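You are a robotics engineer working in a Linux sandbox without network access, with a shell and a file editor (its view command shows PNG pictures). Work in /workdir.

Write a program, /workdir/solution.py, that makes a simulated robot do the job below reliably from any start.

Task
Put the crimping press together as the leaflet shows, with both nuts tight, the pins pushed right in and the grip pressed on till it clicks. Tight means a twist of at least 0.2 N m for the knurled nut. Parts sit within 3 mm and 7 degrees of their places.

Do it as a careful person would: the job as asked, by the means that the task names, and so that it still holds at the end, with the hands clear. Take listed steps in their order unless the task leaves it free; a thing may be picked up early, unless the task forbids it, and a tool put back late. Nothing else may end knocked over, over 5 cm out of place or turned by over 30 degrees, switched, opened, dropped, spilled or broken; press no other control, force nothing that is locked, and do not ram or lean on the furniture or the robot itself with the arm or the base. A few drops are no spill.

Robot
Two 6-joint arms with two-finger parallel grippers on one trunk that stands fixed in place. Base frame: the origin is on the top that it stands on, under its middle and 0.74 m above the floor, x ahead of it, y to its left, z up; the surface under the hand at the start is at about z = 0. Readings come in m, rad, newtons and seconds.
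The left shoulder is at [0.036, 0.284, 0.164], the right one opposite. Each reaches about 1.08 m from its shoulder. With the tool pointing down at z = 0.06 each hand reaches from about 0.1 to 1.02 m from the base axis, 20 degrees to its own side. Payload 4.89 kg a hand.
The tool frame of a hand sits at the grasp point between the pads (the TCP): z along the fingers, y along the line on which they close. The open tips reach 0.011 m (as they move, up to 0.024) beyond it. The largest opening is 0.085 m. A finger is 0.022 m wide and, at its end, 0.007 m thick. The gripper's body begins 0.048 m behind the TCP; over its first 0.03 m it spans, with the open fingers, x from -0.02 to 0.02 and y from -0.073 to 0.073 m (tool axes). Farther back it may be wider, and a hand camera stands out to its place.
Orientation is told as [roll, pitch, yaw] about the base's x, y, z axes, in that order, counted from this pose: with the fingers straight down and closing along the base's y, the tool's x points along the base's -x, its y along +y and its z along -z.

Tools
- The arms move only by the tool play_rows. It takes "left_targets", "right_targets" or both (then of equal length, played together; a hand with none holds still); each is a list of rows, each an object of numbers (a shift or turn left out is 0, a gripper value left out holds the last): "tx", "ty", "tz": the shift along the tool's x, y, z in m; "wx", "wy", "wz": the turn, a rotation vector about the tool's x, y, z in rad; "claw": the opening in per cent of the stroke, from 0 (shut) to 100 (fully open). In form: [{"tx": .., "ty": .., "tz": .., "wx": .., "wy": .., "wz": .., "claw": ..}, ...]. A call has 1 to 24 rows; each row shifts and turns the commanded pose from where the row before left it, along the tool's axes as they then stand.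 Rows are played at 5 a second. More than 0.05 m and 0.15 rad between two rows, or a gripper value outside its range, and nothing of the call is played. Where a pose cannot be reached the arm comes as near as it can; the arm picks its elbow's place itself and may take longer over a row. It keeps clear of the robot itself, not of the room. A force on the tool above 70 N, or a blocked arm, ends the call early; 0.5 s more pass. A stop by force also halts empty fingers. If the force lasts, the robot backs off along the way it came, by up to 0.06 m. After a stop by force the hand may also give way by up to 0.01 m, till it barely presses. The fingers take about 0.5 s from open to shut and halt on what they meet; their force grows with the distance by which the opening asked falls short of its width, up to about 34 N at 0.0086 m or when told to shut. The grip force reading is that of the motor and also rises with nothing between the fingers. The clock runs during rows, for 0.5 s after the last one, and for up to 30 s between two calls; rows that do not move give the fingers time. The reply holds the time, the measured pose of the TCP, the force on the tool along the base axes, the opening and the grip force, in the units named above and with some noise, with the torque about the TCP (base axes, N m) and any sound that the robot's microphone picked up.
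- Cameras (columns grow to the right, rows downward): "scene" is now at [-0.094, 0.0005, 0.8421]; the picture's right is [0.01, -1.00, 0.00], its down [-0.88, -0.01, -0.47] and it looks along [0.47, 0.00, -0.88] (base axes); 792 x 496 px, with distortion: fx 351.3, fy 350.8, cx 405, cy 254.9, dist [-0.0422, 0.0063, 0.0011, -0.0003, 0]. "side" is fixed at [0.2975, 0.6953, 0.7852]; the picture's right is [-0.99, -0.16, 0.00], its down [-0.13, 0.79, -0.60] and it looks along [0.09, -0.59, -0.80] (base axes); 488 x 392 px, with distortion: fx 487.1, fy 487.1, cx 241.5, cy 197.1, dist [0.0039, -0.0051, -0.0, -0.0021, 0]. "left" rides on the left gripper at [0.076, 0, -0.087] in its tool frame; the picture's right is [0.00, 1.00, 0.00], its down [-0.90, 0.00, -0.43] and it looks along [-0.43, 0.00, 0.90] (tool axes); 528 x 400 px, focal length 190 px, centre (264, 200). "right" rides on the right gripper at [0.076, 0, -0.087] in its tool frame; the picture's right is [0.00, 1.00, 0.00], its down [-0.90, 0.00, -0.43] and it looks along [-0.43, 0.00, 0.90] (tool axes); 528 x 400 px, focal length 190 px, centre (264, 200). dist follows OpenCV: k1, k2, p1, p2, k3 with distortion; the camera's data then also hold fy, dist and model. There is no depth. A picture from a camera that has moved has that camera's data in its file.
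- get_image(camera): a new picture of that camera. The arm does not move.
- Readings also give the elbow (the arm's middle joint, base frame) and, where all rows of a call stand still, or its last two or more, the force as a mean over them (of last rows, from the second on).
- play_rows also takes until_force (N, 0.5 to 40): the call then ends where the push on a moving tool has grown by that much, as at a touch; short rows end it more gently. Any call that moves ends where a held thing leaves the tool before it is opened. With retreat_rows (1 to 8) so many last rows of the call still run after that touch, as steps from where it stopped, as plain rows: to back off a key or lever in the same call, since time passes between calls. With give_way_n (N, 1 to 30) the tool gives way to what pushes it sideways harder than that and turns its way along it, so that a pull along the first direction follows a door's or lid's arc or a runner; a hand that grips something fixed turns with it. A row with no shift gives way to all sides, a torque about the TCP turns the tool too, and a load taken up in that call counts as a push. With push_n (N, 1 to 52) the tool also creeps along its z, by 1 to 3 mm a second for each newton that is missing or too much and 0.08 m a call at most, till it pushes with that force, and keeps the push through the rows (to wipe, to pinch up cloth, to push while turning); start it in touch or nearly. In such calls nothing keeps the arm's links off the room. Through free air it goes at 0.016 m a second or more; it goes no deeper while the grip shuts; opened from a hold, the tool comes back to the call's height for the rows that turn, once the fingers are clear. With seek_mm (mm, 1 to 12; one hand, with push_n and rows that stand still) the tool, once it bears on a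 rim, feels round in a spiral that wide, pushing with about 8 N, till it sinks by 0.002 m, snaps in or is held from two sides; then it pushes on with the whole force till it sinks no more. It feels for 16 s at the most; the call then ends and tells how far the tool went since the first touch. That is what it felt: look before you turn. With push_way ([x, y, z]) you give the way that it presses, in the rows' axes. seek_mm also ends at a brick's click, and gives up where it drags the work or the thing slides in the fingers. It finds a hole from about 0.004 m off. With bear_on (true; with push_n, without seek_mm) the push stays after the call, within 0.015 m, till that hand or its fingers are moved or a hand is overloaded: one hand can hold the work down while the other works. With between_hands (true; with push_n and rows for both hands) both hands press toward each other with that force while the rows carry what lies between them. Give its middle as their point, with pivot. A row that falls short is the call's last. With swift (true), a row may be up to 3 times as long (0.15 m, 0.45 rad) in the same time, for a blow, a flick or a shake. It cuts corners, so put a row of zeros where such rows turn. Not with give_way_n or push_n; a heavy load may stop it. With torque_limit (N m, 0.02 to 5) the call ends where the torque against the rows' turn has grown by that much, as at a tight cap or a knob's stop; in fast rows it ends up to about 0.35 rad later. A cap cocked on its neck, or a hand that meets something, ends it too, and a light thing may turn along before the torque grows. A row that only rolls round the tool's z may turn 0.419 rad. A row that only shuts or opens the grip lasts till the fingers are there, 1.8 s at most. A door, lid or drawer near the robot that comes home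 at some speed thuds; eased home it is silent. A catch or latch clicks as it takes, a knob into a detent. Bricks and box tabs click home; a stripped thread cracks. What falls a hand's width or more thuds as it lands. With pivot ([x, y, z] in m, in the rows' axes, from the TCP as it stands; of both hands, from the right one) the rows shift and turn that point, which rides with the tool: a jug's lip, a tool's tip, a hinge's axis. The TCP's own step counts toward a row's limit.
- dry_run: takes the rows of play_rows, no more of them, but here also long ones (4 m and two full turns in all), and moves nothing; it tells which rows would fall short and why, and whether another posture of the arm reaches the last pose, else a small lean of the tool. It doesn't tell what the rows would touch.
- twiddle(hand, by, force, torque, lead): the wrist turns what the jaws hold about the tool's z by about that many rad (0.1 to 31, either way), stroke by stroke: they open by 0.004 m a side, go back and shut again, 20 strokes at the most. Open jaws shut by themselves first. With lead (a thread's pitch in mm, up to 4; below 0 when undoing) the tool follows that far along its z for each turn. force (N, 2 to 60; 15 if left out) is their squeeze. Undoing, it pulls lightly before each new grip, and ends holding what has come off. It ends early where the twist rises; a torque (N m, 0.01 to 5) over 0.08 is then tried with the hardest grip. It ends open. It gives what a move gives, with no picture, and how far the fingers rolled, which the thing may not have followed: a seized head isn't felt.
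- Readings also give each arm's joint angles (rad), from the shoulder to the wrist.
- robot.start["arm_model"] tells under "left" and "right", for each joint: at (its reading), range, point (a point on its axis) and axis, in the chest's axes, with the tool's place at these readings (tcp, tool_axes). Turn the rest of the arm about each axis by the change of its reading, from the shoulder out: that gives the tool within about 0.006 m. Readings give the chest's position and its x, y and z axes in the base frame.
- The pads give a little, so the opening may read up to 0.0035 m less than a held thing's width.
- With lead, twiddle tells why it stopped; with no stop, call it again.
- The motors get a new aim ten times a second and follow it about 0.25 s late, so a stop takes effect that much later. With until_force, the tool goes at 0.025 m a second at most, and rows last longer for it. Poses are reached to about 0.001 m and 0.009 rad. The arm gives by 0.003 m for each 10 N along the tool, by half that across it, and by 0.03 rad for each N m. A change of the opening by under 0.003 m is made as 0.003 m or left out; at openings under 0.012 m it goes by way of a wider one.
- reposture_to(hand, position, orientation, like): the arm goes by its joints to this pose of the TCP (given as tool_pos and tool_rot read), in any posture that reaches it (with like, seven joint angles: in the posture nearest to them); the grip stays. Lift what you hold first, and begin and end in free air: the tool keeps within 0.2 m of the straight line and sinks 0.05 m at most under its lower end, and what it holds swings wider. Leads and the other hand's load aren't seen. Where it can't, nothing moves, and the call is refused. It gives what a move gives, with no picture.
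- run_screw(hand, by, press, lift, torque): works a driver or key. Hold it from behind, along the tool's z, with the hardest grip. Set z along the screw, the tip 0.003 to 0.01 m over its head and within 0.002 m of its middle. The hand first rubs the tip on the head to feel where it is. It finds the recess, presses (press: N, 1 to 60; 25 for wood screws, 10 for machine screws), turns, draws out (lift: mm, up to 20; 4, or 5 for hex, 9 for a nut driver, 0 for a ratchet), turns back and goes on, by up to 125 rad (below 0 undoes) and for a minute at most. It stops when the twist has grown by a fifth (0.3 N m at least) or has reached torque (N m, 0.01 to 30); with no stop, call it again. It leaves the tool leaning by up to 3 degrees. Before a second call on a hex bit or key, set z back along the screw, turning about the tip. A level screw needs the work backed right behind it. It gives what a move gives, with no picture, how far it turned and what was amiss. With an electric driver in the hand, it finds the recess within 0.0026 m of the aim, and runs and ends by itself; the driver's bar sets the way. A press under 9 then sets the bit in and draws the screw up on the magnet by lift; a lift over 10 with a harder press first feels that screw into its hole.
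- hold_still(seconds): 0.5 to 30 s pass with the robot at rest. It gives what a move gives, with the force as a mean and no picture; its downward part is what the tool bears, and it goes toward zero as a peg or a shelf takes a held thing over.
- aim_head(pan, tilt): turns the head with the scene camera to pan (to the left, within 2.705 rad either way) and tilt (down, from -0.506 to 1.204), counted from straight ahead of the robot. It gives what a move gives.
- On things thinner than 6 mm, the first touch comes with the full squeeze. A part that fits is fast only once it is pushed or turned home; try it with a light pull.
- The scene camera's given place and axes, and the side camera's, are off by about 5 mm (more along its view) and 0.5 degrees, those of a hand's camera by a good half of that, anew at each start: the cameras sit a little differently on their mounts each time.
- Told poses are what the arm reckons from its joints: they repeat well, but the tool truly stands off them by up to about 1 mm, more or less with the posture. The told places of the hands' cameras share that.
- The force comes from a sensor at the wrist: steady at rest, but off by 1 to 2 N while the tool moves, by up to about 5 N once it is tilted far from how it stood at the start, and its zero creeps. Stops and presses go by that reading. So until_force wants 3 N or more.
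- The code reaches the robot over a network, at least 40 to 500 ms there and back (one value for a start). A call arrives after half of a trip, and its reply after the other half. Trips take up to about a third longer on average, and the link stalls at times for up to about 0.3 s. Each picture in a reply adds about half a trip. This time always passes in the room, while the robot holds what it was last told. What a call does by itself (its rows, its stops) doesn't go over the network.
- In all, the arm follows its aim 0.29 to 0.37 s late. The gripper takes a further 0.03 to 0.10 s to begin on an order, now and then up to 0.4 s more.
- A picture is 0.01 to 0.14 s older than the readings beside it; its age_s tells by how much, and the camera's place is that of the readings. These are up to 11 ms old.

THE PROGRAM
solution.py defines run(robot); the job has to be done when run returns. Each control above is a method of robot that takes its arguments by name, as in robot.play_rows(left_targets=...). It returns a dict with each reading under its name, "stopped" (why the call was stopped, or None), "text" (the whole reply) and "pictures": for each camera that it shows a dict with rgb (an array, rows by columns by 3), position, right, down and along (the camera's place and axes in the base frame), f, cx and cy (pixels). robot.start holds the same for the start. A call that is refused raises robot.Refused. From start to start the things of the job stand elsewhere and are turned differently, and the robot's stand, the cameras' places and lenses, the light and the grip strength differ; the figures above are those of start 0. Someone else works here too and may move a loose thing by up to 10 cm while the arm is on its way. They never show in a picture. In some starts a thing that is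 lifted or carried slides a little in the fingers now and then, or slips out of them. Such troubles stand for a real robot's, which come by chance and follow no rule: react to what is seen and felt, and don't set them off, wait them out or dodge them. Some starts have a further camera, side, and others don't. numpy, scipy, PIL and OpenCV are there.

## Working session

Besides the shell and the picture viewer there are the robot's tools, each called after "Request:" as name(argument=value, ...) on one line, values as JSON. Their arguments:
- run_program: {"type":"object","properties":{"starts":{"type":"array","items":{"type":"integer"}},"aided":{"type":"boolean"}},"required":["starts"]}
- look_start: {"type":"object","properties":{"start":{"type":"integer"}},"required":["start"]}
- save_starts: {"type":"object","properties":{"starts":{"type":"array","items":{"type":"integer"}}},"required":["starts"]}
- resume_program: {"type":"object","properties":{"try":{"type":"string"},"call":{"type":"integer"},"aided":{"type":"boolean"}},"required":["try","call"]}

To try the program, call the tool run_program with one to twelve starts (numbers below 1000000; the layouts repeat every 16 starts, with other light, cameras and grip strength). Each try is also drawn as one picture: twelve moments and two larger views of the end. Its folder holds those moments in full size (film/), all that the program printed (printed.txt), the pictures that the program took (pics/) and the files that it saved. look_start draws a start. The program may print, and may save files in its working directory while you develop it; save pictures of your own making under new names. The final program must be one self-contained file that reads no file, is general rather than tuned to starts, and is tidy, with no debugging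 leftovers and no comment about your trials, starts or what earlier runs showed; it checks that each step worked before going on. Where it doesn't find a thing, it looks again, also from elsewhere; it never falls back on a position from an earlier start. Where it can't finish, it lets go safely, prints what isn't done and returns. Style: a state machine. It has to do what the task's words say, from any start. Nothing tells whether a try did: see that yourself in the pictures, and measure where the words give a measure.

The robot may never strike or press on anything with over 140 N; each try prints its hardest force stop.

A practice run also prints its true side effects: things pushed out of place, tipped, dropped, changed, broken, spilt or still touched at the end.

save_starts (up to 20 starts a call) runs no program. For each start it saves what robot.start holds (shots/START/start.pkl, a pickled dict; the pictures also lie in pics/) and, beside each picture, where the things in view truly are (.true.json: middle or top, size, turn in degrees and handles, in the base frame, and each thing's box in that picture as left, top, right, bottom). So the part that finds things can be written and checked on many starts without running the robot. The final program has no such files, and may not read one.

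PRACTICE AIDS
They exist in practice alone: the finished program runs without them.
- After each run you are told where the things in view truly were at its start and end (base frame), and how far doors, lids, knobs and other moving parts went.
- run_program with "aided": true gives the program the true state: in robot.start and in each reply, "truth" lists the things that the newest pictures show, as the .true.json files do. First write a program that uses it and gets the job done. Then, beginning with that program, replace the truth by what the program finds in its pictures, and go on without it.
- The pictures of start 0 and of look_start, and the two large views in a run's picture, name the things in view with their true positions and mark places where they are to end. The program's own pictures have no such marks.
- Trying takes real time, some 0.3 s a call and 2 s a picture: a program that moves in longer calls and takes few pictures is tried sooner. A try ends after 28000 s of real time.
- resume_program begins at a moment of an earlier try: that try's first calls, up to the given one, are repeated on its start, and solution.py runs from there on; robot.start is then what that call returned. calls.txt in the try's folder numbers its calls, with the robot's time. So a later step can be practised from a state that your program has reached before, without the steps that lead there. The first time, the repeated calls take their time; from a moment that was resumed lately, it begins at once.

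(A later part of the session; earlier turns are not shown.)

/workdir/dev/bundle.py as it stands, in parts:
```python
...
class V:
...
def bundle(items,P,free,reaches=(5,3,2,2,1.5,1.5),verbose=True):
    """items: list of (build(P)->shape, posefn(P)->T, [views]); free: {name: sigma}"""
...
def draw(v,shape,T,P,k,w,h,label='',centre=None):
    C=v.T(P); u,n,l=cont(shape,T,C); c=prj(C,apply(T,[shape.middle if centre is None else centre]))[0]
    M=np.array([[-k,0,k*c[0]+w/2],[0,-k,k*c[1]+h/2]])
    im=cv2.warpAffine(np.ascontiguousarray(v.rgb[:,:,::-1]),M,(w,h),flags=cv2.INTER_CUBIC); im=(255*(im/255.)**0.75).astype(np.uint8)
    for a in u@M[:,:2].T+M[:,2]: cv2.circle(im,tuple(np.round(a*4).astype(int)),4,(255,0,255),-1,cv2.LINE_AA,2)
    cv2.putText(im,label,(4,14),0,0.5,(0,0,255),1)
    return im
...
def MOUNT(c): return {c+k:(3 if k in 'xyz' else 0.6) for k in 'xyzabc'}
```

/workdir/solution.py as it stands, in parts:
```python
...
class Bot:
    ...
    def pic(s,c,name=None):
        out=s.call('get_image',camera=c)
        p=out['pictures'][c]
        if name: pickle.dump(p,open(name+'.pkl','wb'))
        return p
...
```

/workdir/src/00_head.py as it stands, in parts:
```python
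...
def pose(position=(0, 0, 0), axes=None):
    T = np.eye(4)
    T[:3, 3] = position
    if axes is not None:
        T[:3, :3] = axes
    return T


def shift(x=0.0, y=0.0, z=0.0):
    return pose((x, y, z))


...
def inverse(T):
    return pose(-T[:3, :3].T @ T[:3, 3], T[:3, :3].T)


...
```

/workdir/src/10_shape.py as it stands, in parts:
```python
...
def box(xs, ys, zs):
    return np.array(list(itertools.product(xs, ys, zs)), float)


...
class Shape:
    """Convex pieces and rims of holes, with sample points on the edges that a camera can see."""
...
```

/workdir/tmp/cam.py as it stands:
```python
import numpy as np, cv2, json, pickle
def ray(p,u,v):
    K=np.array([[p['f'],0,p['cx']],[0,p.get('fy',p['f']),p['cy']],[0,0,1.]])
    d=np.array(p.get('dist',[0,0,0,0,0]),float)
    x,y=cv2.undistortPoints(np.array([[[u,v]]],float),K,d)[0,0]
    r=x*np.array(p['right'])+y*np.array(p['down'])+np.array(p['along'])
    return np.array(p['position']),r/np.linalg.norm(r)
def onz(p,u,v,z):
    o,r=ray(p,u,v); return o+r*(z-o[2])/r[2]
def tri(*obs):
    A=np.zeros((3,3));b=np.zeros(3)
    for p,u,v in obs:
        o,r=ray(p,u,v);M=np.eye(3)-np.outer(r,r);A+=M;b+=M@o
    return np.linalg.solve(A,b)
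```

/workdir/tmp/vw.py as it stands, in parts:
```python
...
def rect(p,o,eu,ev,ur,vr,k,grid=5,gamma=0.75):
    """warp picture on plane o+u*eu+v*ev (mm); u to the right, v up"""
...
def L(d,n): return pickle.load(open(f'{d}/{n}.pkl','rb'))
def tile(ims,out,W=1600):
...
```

```bash
cd /workdir; grep -v "err mm" runs/004_start2/printed.txt | cut -c1-260 | sed 's/no clear posture reaches the last pose from here/NOPOST/; s/hand would fall short/SHORT/; s/the arm would meet//' | head -85; python3 -c "
import sys; sys.path.insert(0,'tmp')
from vw import *
d='runs/004_start2'
ims=[]
for n in ['side100','side0']:
    ims.append(rect(L(d,'g_'+n),(360,130,300),(1,0,0),(0,0,1),(-130,80),(-40,250),2.2,10))
for n in ['back0','back100']:
    ims.append(rect(L(d,'g_'+n),(360,130,300),(1,0,0),(0,0,1),(-75,75),(-40,250),2.2,10))
for n in ['back0','back30','back100']:
    ims.append(rect(L(d,'g_'+n),(360,119,300),(1,0,0),(0,0,1),(-10,80),(-30,100),5,5))
tile(ims,'tmp/a.png')
"
```

```text
0 t=10.2 p=[360.  130.1 300.3] rot=[0.0, 0.0, 0.0] F=[-0.2, 0.5, -0.6] M=[-0.07, -0.02, 0.01] open=0.0 g=18.5 stop=None
0 t=15.1 p=[360.  130.1 300.1] rot=[-0.002, -0.002, -1.573] F=[0.7, 0.3, -0.4] M=[-0.04, 0.1, 0.0] open=0.0 g=18.1 stop=None
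15 t=17.3 p=[360.  130.1 300.1] rot=[-0.002, -0.002, -1.573] F=[0.5, 0.3, -0.3] M=[-0.05, 0.07, 0.01] open=12.7 g=0.1 stop=None
30 t=19.5 p=[360.  130.1 300.1] rot=[-0.002, -0.002, -1.573] F=[0.7, 0.0, -0.3] M=[-0.01, 0.1, 0.02] open=26.0 g=0.1 stop=None
50 t=21.7 p=[360.  130.1 300.1] rot=[-0.002, -0.002, -1.573] F=[0.7, 0.3, -0.3] M=[-0.05, 0.11, 0.02] open=42.8 g=0.1 stop=None
75 t=23.9 p=[360.  130.1 300.1] rot=[-0.002, -0.002, -1.573] F=[0.7, 0.2, -0.3] M=[-0.04, 0.1, 0.01] open=63.9 g=0.1 stop=None
100 t=26.0 p=[360.  130.1 300.1] rot=[-0.002, -0.002, -1.573] F=[0.6, 0.3, -0.3] M=[-0.05, 0.09, 0.01] open=85.3 g=0.1 stop=None
post t=40.5 p=[320.6  11.  179. ] rot=[-0.01, 0.002, 2.807] F=[-0.4, 0.2, 1.0] M=[-0.02, -0.05, 0.03] open=0.0 g=17.2 stop=stopped in row 8 (left hand): the force on the tool changed by as much as was asked; the commanded pose now lies on the row's line, as fa
  still t=41.7 p=[320.6  11.  179. ] rot=[-0.01, 0.003, 2.807] F=[-0.4, -0.1, 0.4] M=[0.03, -0.07, 0.03] open=0.0 g=17.3 stop=None
  up10 t=42.9 p=[320.5  11.1 189. ] rot=[-0.01, 0.003, 2.807] F=[0.0, 0.0, -0.7] M=[-0.01, 0.0, 0.0] open=0.0 g=17.3 stop=None
base t=48.3 p=[277.4 -65.1  57.1] rot=[-0.011, 0.002, 2.807] F=[-0.5, -0.2, 1.2] M=[0.04, -0.06, 0.03] open=0.0 g=17.9 stop=stopped in row 7 (left hand): the force on the tool changed by as much as was asked; the commanded pose now lies on the row's line, as f
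  still t=49.5 p=[277.4 -65.1  57.1] rot=[-0.011, 0.003, 2.807] F=[-0.3, -0.2, 1.0] M=[0.05, -0.02, 0.02] open=0.0 g=17.6 stop=None
  +2 t=51.0 p=[277.4 -65.1  57.1] rot=[-0.011, 0.002, 2.807] F=[-1.3, 1.3, 5.9] M=[0.04, -0.03, 0.01] open=0.0 g=16.9 stop=None
  +2 t=52.4 p=[277.4 -65.1  57. ] rot=[-0.011, 0.002, 2.807] F=[-2.0, 2.9, 11.0] M=[0.04, 0.01, 0.01] open=0.0 g=13.0 stop=None
  -14 t=53.8 p=[277.3 -64.9  67. ] rot=[-0.011, 0.003, 2.807] F=[-0.1, -0.1, -0.5] M=[0.0, 0.0, 0.01] open=0.0 g=17.8 stop=None
  push t=56.6 p=[277.6 -65.3  56.7] rot=[-0.011, 0.002, 2.807] F=[-1.5, 2.4, 8.2] M=[0.02, 0.06, 0.03] open=0.0 g=17.7 stop=None
clock: 56.6
left_tool_pos: [0.2776, -0.0653, 0.0567]
left_tool_rot: [-0.011, 0.002, 2.807]
left_wrist_force: [-1.5, 2.4, 8.2]
left_mean force: [-1.14, 1.97, 7.27]
left_wrist_torque: [0.02, 0.06, 0.03]
left_opening: 0.0
left_grasp_force: 17.7
left_joint angles: [0.899, 0.314, 0.0, 2.014, 2.323, 1.581
  still t=58.0 p=[277.6 -65.3  56.7] rot=[-0.011, 0.002, 2.807] F=[-1.4, 2.4, 8.8] M=[0.01, 0.07, 0.03] open=0.0 g=18.0 stop=None
  -10 t=59.5 p=[277.6 -65.2  63.1] rot=[-0.011, 0.003, 2.807] F=[-0.2, 0.2, -0.8] M=[-0.03, -0.01, 0.0] open=0.0 g=17.8 stop=None
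board t=65.5 p=[234.6 -29.3  33. ] rot=[-0.01, 0.002, 2.807] F=[0.2, 0.0, 0.9] M=[0.01, 0.03, 0.02] open=0.0 g=17.3 stop=stopped in row 8 (left hand): the force on the tool changed by as much as was asked; the commanded pose now lies on the row's line, as far 
  still t=66.7 p=[234.6 -29.3  33. ] rot=[-0.01, 0.003, 2.807] F=[-0.2, -0.1, 0.5] M=[-0.02, -0.03, 0.03] open=0.0 g=17.6 stop=None
  -6 t=68.1 p=[234.5 -29.1  38.7] rot=[-0.01, 0.003, 2.807] F=[0.1, -0.5, -0.6] M=[0.08, 0.02, 0.02] open=0.0 g=18.1 stop=None
side t=71.3 p=[211.8 -21.2  38.7] rot=[-0.011, 0.004, 2.805] F=[0.4, -0.3, -0.5] M=[0.04, 0.07, 0.02] open=0.0 g=18.1 stop=None
  back t=72.7 p=[221.2 -24.8  38.7] rot=[-0.011, 0.003, 2.806] F=[-0.8, 0.0, -0.6] M=[0.02, -0.1, 0.01] open=0.0 g=17.7 stop=None
left [0.074, -0.261] 0 left SHORT: row 2, 3, 4, 5, 6 (row 2: joint 6 at its end (1 is at the shoulder); short by 0.036 m and 0.297 rad; NOPOST)
left [0.074, -0.261] 90 left SHORT: row 2, 3 (row 2:  the other arm; short by 0.028 m and 0.105 rad; NOPOST)
left [0.074, -0.261] 180 left SHORT: row 2 (row 2:  the other arm; short by 0.147 m and 0.14 rad; NOPOST)
left [0.074, -0.261] -90 left SHORT: row 3, 4 (row 3:  the other arm; short by 0.047 m and 0.262 rad; NOPOST)
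left [0.102, -0.256] 0 left SHORT: row 2, 3, 4, 5, 6 (row 2: joint 6 at its end (1 is at the shoulder); short by 0.036 m and 0.314 rad; NOPOST)
left [0.102, -0.256] 90 left SHORT: row 2, 3 (row 2:  the other arm; short by 0.014 m and 0.052 rad; NOPOST)
left [0.102, -0.256] 180 left SHORT: row 2 (row 2:  the other arm; short by 0.125 m and 0.105 rad; NOPOST)
left [0.102, -0.256] -90 left SHORT: row 3, 4 (row 3:  the other arm; short by 0.03 m and 0.175 rad; NOPOST)
left [0.144, -0.327] 0 left SHORT: row 2, 3, 4, 5, 6 (row 2: joint 6 at its end (1 is at the shoulder); short by 0.04 m and 0.314 rad; NOPOST)
left [0.144, -0.327] 90 left SHORT: row 2, 3 (row 2:  the other arm; short by 0.034 m and 0.105 rad; NOPOST)
left [0.144, -0.327] 180 left SHORT: row 2 (row 2:  the other arm; short by 0.133 m and 0.105 rad; NOPOST)
left [0.144, -0.327] -90 left SHORT: row 3, 4 (row 3:  the other arm; short by 0.045 m and 0.227 rad; NOPOST)
left [0.177, -0.399] 0 left SHORT: row 2, 3, 4, 5, 6 (row 2: joint 6 at its end (1 is at the shoulder); short by 0.043 m and 0.297 rad; NOPOST)
left [0.177, -0.399] 90 left SHORT: row 2, 3 (row 2:  the other arm; short by 0.042 m and 0.122 rad; NOPOST; it does with the tool turned by [-0.367, 0.367, 0.0] rad about the base axe
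left [0.177, -0.399] 180 left SHORT: row 2, 3 (row 2:  the other arm; short by 0.009 m and 0.0 rad; NOPOST; it does with the tool turned by [-0.175, 0.192, 0.0] rad about the base axes
left [0.177, -0.399] -90 left SHORT: row 3, 4 (row 3:  the other arm; short by 0.041 m and 0.192 rad; NOPOST; it does with the tool turned by [-0.384, 0.367, 0.0] rad about the base ax
left [0.194, -0.41] 0 left SHORT: row 2, 3, 4, 5, 6 (row 2: joint 6 at its end (1 is at the shoulder); short by 0.047 m and 0.314 rad; NOPOST; it does with the tool turned by [-0.367, 0.367, 0.0] rad ab
left [0.194, -0.41] 90 left SHORT: row 2, 3 (row 2:  the other arm; short by 0.025 m and 0.087 rad; NOPOST; it does with the tool turned by [-0.175, 0.192, 0.0] rad about the base axes
left [0.194, -0.41] 180 left SHORT: row 3 (row 3:  the other arm; short by 0.027 m and 0.017 rad; NOPOST; it does with the tool turned by [-0.175, 0.192, 0.0] rad about the base axes)
left [0.194, -0.41] -90 left SHORT: row 3, 4 (row 3:  the other arm; short by 0.031 m and 0.14 rad; NOPOST; it does with the tool turned by [-0.192, 0.175, 0.0] rad about the base axes
left [0.222, 0.377] 0 left SHORT: row 1, 2, 3, 4, 5, 6 (row 1: joint 6 at its end (1 is at the shoulder); short by 0.007 m and 0.035 rad; NOPOST; it does with the tool turned by [0.0, 0.524, 0.0] rad ab
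left [0.222, 0.377] 90 left SHORT: row 1, 2, 3 (row 1: joint 6 at its end (1 is at the shoulder); short by 0.028 m and 0.087 rad; NOPOST; it does with the tool turned by [0.0, 0.262, 0.0] rad about the 
left [0.222, 0.377] 180 left SHORT: row 3 (row 3: joint 6 at its end (1 is at the shoulder); short by 0.141 m and 0.087 rad; NOPOST; it does with the tool turned by [0.262, 0.0, 0.0] rad about the base 
left [0.222, 0.377] -90 left SHORT: row 4 (row 4:  the robot's body; short by 0.076 m and 0.332 rad; NOPOST; it does with the tool turned by [0.0, 0.262, 0.0] rad about the base axes)
right [0.074, -0.261] 0 right SHORT: row 2, 3 (row 2:  the robot's body; short by 0.02 m and 0.0 rad; NOPOST; it does with the tool turned by [-0.524, 0.0, 0.0] rad about the base axes
right [0.074, -0.261] 90 right SHORT: row 3, 4 (row 3:  the robot's body; short by 0.062 m and 0.227 rad; NOPOST; it does with the tool turned by [-0.384, -0.367, 0.0] rad about the ba
right [0.074, -0.261] 180 right SHORT: row 4, 5, 6, 7 (row 4:  the robot's body; short by 0.009 m and 0.07 rad; NOPOST; it does with the tool turned by [-0.192, -0.175, 0.0] rad about 
right [0.074, -0.261] -90 right SHORT: row 3, 4 (row 3:  the robot's body; short by 0.067 m and 0.244 rad; NOPOST; it does with the tool turned by [0.0, -0.524, 0.0] rad about the base
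right [0.102, -0.256] 0 right SHORT: row 2 (row 2:  the robot's body; short by 0.137 m and 0.0 rad; NOPOST; it does with the tool turned by [-0.262, 0.0, 0.0] rad about the base axes)
right [0.102, -0.256] 90 right SHORT: row 3, 4 (row 3:  the robot's body; short by 0.039 m and 0.157 rad; NOPOST; it does with the tool turned by [-0.262, 0.0, 0.0] rad about the base 
right [0.102, -0.256] 180 right SHORT: row 5, 6, 7 (row 5:  the robot's body; short by 0.046 m and 0.367 rad; NOPOST; it does with the tool turned by [-0.192, -0.175, 0.0] rad about th
right [0.102, -0.256] -90 right SHORT: row 3, 4 (row 3:  the robot's body; short by 0.049 m and 0.192 rad; NOPOST; it does with the tool turned by [-0.262, 0.0, 0.0] rad about the base
right [0.144, -0.327] 0 right SHORT: row 2 (row 2:  the robot's body; short by 0.135 m and 0.0 rad; NOPOST)
right [0.144, -0.327] 90 right SHORT: row 3, 4 (row 3:  the robot's body; short by 0.059 m and 0.244 rad; NOPOST)
right [0.144, -0.327] 180 right SHORT: row 5, 6, 7 (row 5:  the robot's body; short by 0.045 m and 0.384 rad; NOPOST)
right [0.144, -0.327] -90 right SHORT: row 3, 4 (row 3:  the robot's body; short by 0.038 m and 0.157 rad; NOPOST)
right [0.177, -0.399] 0 right SHORT: row 2 (row 2:  the robot's body; short by 0.124 m and 0.0 rad; NOPOST)
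right [0.177, -0.399] 90 right SHORT: row 3, 4 (row 3:  the robot's body; short by 0.062 m and 0.262 rad; NOPOST)
right [0.177, -0.399] 180 right SHORT: row 5, 6, 7 (row 5:  the robot's body; short by 0.012 m and 0.105 rad; NOPOST; it does with the tool turned by [-0.524, 0.017, 0.0] rad about the
right [0.177, -0.399] -90 right SHORT: row 3, 4 (row 3:  the robot's body; short by 0.036 m and 0.157 rad; NOPOST)
right [0.194, -0.41] 0 right SHORT: row 2 (row 2:  the robot's body; short by 0.113 m and 0.0 rad; NOPOST; it does with the tool turned by [-0.367, 0.367, 0.0] rad about the base axes)
right [0.194, -0.41] 90 right SHORT: row 3, 4 (row 3:  the robot's body; short by 0.053 m and 0.227 rad; NOPOST)
right [0.194, -0.41] 180 right SHORT: row 6, 7 (row 6:  the robot's body; short by 0.053 m and 0.471 rad; NOPOST; it does with the tool turned by [-0.524, 0.017, 0.0] rad about the bas
right [0.194, -0.41] -90 right SHORT: row 3, 4 (row 3:  the robot's body; short by 0.028 m and 0.122 rad; NOPOST)
right [0.222, 0.377] 0 right SHORT: row 2, 3, 4 (row 2:  the other arm; short by 0.126 m and 0.0 rad; NOPOST)
right [0.222, 0.377] 90 right SHORT: row 2, 3, 4 (row 2:  the other arm; short by 0.126 m and 0.262 rad; NOPOST)
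right [0.222, 0.377] 180 right SHORT: row 3, 4, 5, 6, 7 (row 3:  the other arm; short by 0.073 m and 0.297 rad; NOPOST)
right [0.222, 0.377] -90 right SHORT: row 2, 3, 4 (row 2:  the other arm; short by 0.126 m and 0.262 rad; NOPOST)
dict_keys(['stopped', 'text', 'right SHORT', 'pictures'])
```

View /workdir/tmp/a.png

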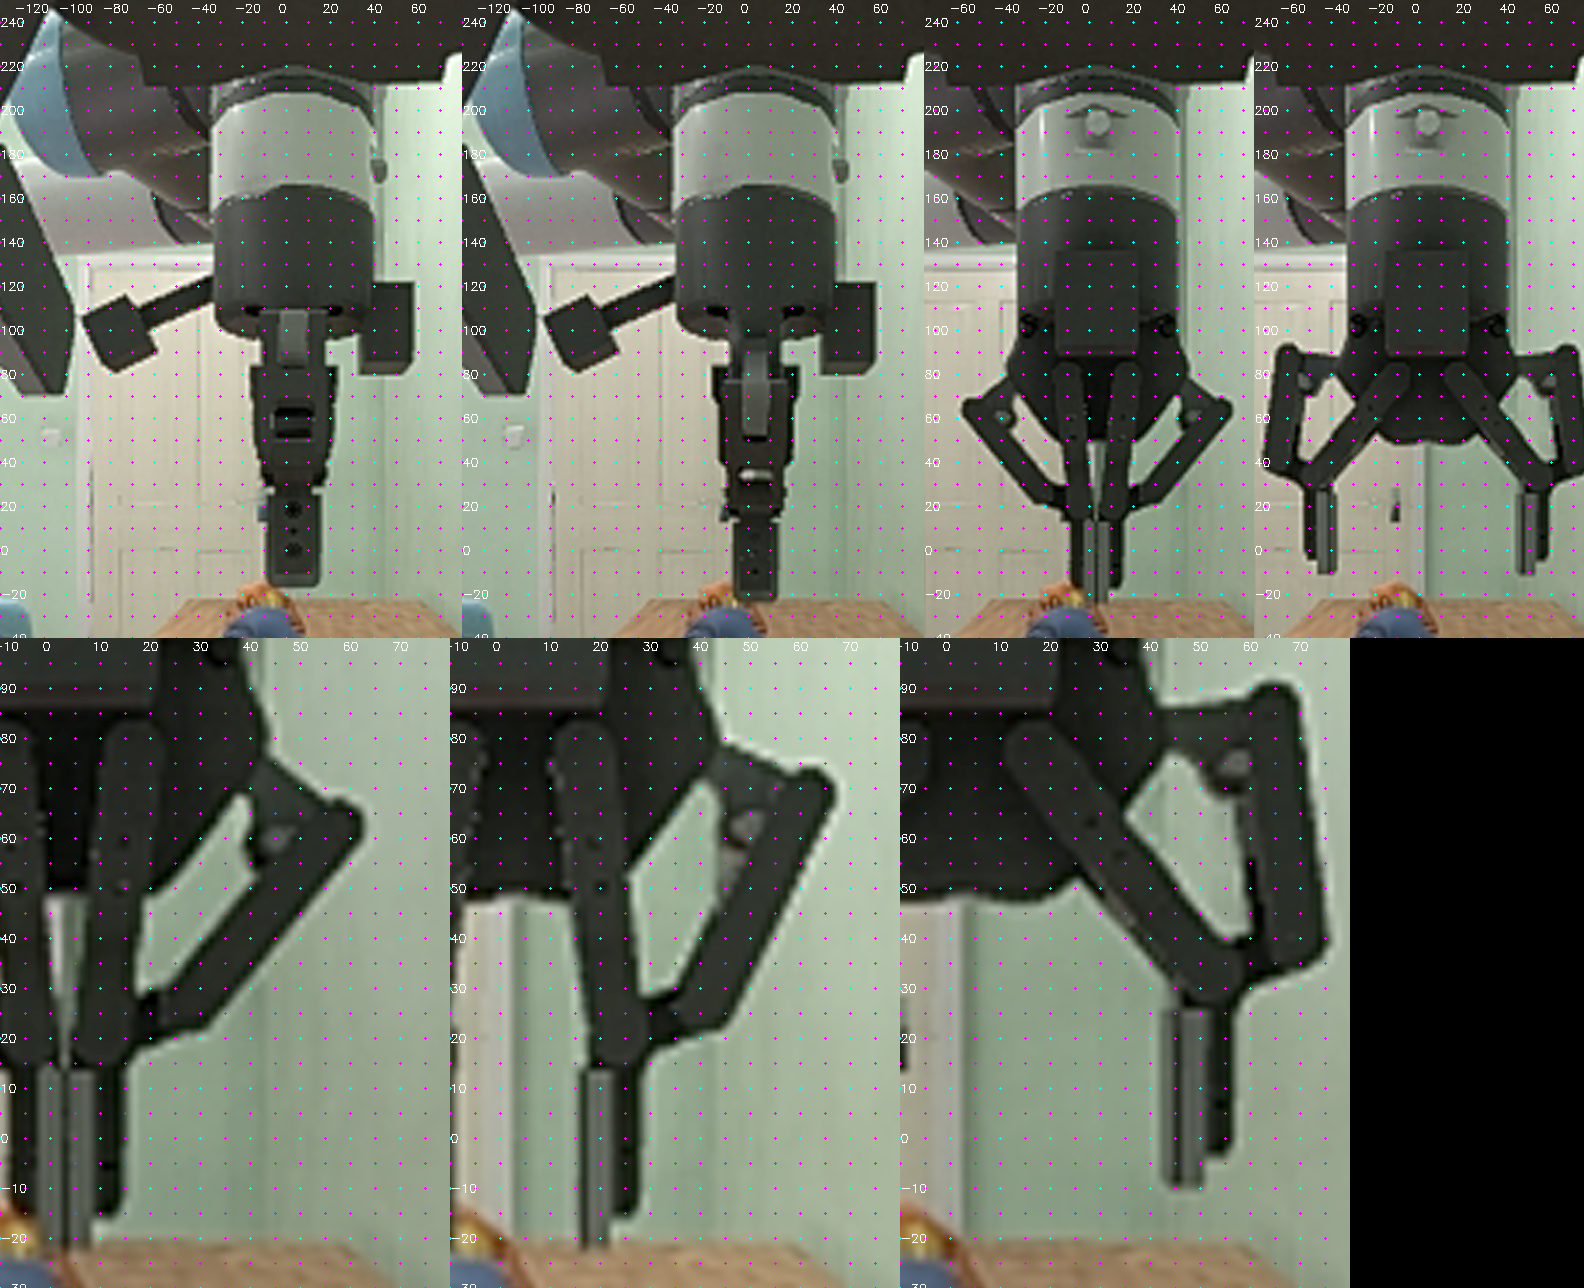

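```bash
cd /workdir; grep -m1 "^base" runs/004_start2/printed.txt; cat > dev/m4.py <<'EOF'
exec(open('/workdir/dev/bundle.py').read())
d='/workdir/runs/004_start2'
items=[];ims=[]
def mk(w):
    def pads(P):
        tip=P['t0']-57.15+np.sqrt(57.15**2-(w/2-P['a'])**2)
        ps=[]
        for s in(1,-1):
            ps.append(box((-P['hw'],P['hw']),(s*(w/2+P['o']),s*(w/2+P['th'])),(tip-P['ln'],tip)))
        return Shape(ps,spacing=1.5)
    return pads
for c in (15,30,50,75,100):
    p=L(d,f'o_back{c}'); v=V(p,'L'); T=pose(p['tool'][0]*1000,p['tool'][1])
    print(c,p['opening'],np.round(inverse(T)@v.told,4)[:3].tolist())
    items.append((mk(p['opening']*1000),(lambda P,T=T:T),[v]))
P=dict(t0=24.2,a=5.9,hw=11,o=0,th=7,ln=37.5,Lx=-0.85,Ly=-0.78,Lz=3.5,La=-0.07,Lb=-0.39,Lc=-0.06)
P=bundle(items,P,{k:1 for k in 't0 a hw o th ln'.split()},reaches=(3,2,2))
for b,f,vs in items: ims.append(draw(vs[0],b(P),f(P),P,3,800 if len(ims)>2 else 530,400))
P=bundle(items,P,{**MOUNT('L'),**{k:1 for k in 'a o th ln'.split()}},reaches=(3,2,2))
tile(ims,'/workdir/tmp/a.png')
import pickle
ims=[]
for s in (0,4,10,14):
    p=pickle.load(open(f'/workdir/shots/{s}/start.pkl','rb'))['pictures']['scene']; ims.append(p['rgb'][:,:,::-1])
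tile(ims,'/workdir/tmp/b.png')
EOF
python3 dev/m4.py
```

```text
base t=48.3 p=[277.4 -65.1  57.1] rot=[-0.011, 0.002, 2.807] F=[-0.5, -0.2, 1.2] M=[0.04, -0.06, 0.03] open=0.0 g=17.9 stop=stopped in row 7 (left hand): the force on the tool changed by as much as was asked; the commanded pose now lies on the row's line, as far along as the tool got
15 0.0127 [[-0.0012, -0.9039, -0.4277, 75.5257], [1.0, -0.0014, 0.0002, -0.9397], [-0.0008, -0.4277, 0.9039, -86.4495]]
30 0.026 [[-0.0013, -0.904, -0.4276, 75.5257], [1.0, -0.0015, 0.0002, -0.9397], [-0.0008, -0.4276, 0.904, -86.4495]]
50 0.0428 [[-0.0012, -0.904, -0.4276, 75.5257], [1.0, -0.0014, 0.0002, -0.9397], [-0.0008, -0.4276, 0.904, -86.4495]]
75 0.0639 [[-0.0013, -0.904, -0.4276, 75.5257], [1.0, -0.0015, 0.0002, -0.9397], [-0.0008, -0.4276, 0.904, -86.4495]]
100 0.0853 [[-0.0012, -0.904, -0.4276, 75.5257], [1.0, -0.0014, 0.0002, -0.9397], [-0.0008, -0.4276, 0.904, -86.4495]]
med|e| 0.68 n 961 t0=24.74(0.20) a=6.74(0.16) hw=11.80(0.05) o=0.43(0.03) th=6.81(0.04) ln=37.59(0.18)
med|e| 0.34 n 1008 Lx=-0.25(0.17) Ly=-0.16(0.24) Lz=2.34(0.25) La=-0.49(0.24) Lb=-0.44(0.13) Lc=-0.04(0.09) a=6.15(0.15) o=0.38(0.04) th=6.22(0.05) ln=39.33(0.15)
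```

View /workdir/tmp/a.png

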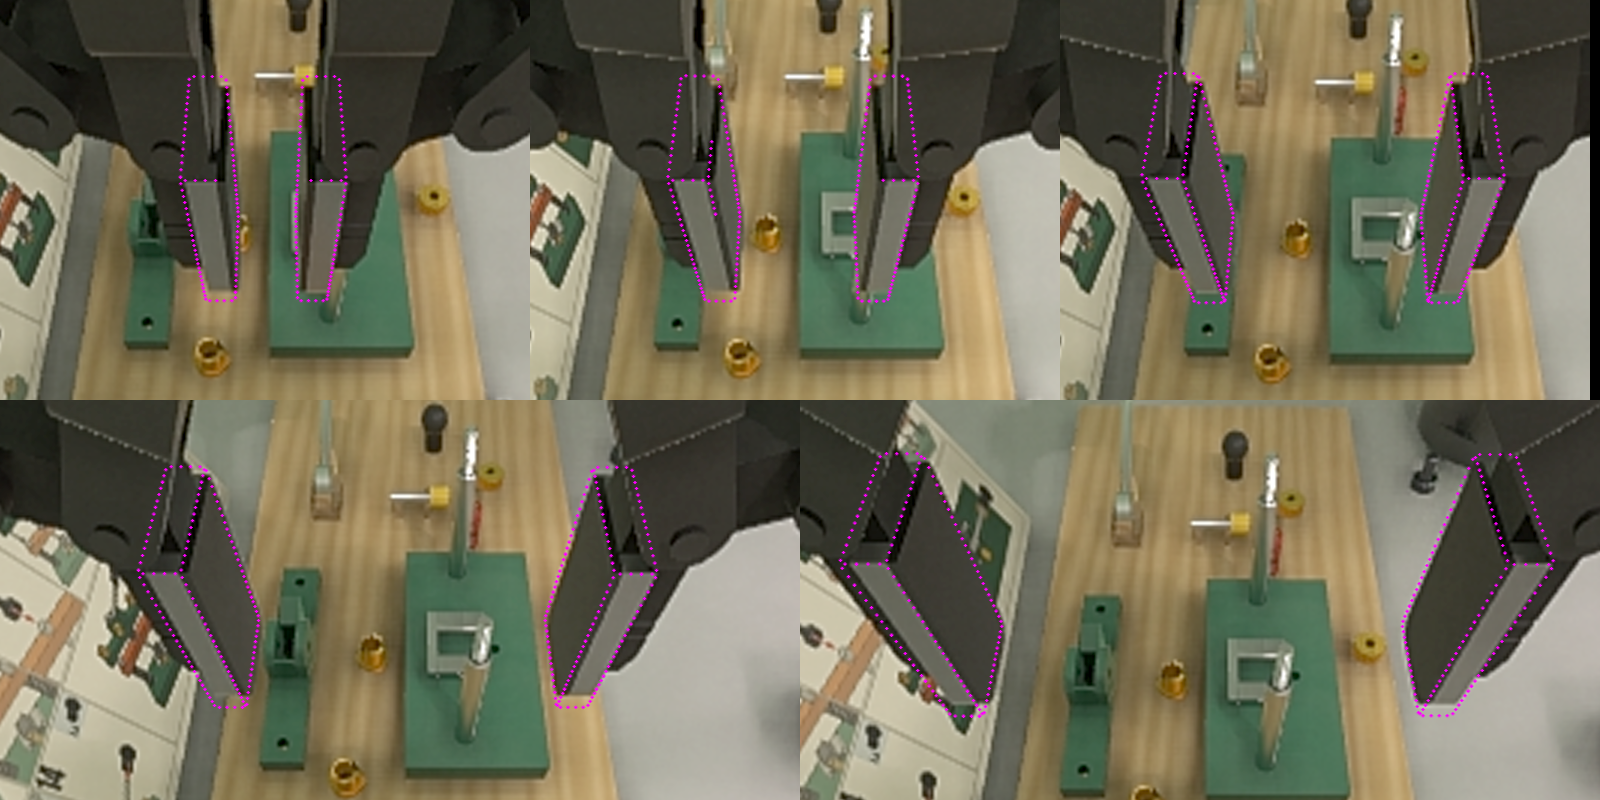

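View /workdir/tmp/b.png

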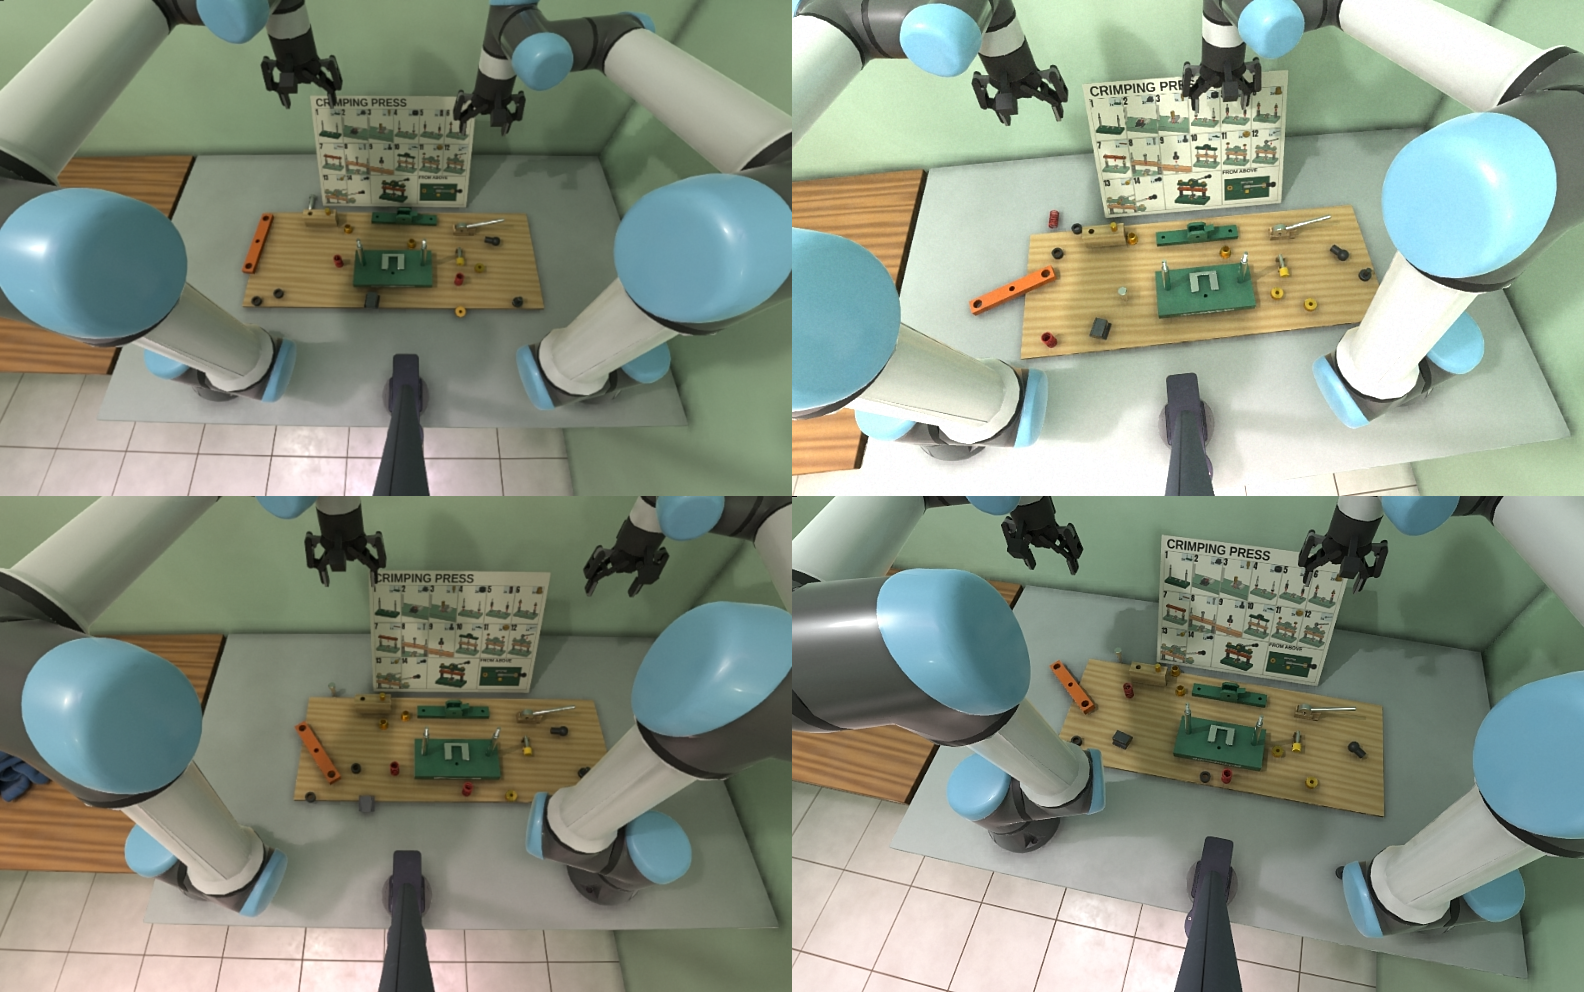

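```bash
cd /workdir
cat > dev/m5.py <<'EOF'
exec(open('/workdir/dev/bundle.py').read())
d='/workdir/runs/003_start2'
vl=lambda *ns:[V(L(d,'v_'+n),'L') for n in ns]
vr=lambda *ns:[V(L(d,'v_'+n),'R') for n in ns]
S=pickle.load(open('/workdir/shots/2/start.pkl','rb'))['pictures']
P=dict(Lx=-0.25,Ly=-0.16,Lz=2.34,La=-0.3,Lb=-0.44,Lc=-0.04,Rx=0.6,Ry=2,Rz=-4.5,Ra=0.1,Rb=0.5,Rc=-0.4)
O=lambda P:shift(320,-65,0)
ims=[]
def blk(P): return Shape([box((P['bx0'],P['bx1']),(P['by0'],P['by1']),(9,P['bz']))],[(np.array([P['hx'],P['hy'],P['bz']]),Z,P['hr'])])
def brd(P): return Shape([box((P['x0'],P['x1']),(P['y0'],P['y1']),(0,9))],spacing=6)
def std(P): return Shape([box((P['sx0'],P['sx1']),(P['sy0'],P['sy1']),(9,P['sz'])),box((108,122),(P['sy2'],P['sy0']),(9,34)),box((108,122),(P['sy1']-4,P['sy1']),(9,33))])
def vb(P): return Shape([box((P['v0'],P['v0']+4),(-184,-166),(9,24)),box((P['v1'],P['v1']+4),(-184,-166),(9,24))])
P.update(bx0=130,bx1=156,by0=165,by1=245,bz=55,hx=143,hy=225,hr=6.5,x0=-115,x1=175,y0=-380,y1=380,sx0=103,sx1=127,sy0=-203,sy1=-165,sy2=-222,sz=25,v0=22,v1=49)
sv=[V(S['left'],'L'),V(S['right'],'R')]
for b,vs,keys,k,w,c in [(blk,vl('diepin','post','spring')+sv[:1],'bx0 bx1 by0 by1 bz hx hy hr',1.5,400,None),(brd,vl('base_top','ram_top','seat_top','base_side')+sv,'x0 x1 y0 y1',1,528,'c'),(std,vr('lever_a','lever_top'),'sx0 sx1 sy0 sy1 sy2 sz',4,400,None),(vb,vr('pin_a','pin_top'),'v0 v1',4,400,None)]:
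    P=bundle([(b,O,vs)],P,{k:5 for k in keys.split()},reaches=(12,8,5,3,2))
    ims+=[draw(v,b(P),O(P),P,k,w,300,centre=None if c is None else (v.told@[0,0,200,1])[:3]-[320,-65,0]) for v in vs]
tile(ims,'/workdir/tmp/a.png')
EOF
python3 dev/m5.py; cd tmp; python3 -c "
from cam import *
for s,k in ((0,(320,35)),(4,(270,-65))):
  P=pickle.load(open(f'../shots/{s}/start.pkl','rb'))['pictures']['scene']
  for n,uv in {0:dict(corner=(598,154),rb=(689,425),lb=(99,419),lt=(196,156),l0=(322,207),l1=(467,207),pole=(406,375)),4:dict(corner=(626,128),rb=(776,435),lt=(134,171),l0=(313,217),l1=(488,203))}[s].items(): print(s,n,(onz(P,*uv,0)*1000-[*k,0]).round())
"
```

```text
med|e| 0.47 n 786 bx0=127.66(0.03) bx1=155.13(0.07) by0=159.59(0.05) by1=248.88(0.09) bz=55.36(0.05) hx=141.72(0.16) hy=229.88(0.22) hr=6.29(0.12)
med|e| 0.25 n 711 x0=-110.38(0.03) x1=179.11(0.06) y0=-377.82(0.15) y1=380.09(0.08)
med|e| 0.46 n 220 sx0=103.29(0.09) sx1=122.51(0.12) sy0=-198.06(0.15) sy1=-163.49(0.08) sy2=-221.22(0.10) sz=25.77(0.11)
med|e| 0.51 n 126 v0=20.96(0.09) v1=48.45(0.08)
0 corner [ 414. -659.    0.]
0 rb [-388. -665.    0.]
0 lb [-387.  651.    0.]
0 lt [395. 654.   0.]
0 l0 [192. 214.   0.]
0 l1 [ 195. -212.    0.]
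0 pole [-280.  -36.    0.]
4 corner [ 416. -636.   -0.]
4 rb [-367. -642.    0.]
4 lt [415. 664.   0.]
4 l0 [219. 208.   0.]
4 l1 [ 212. -209.    0.]
```

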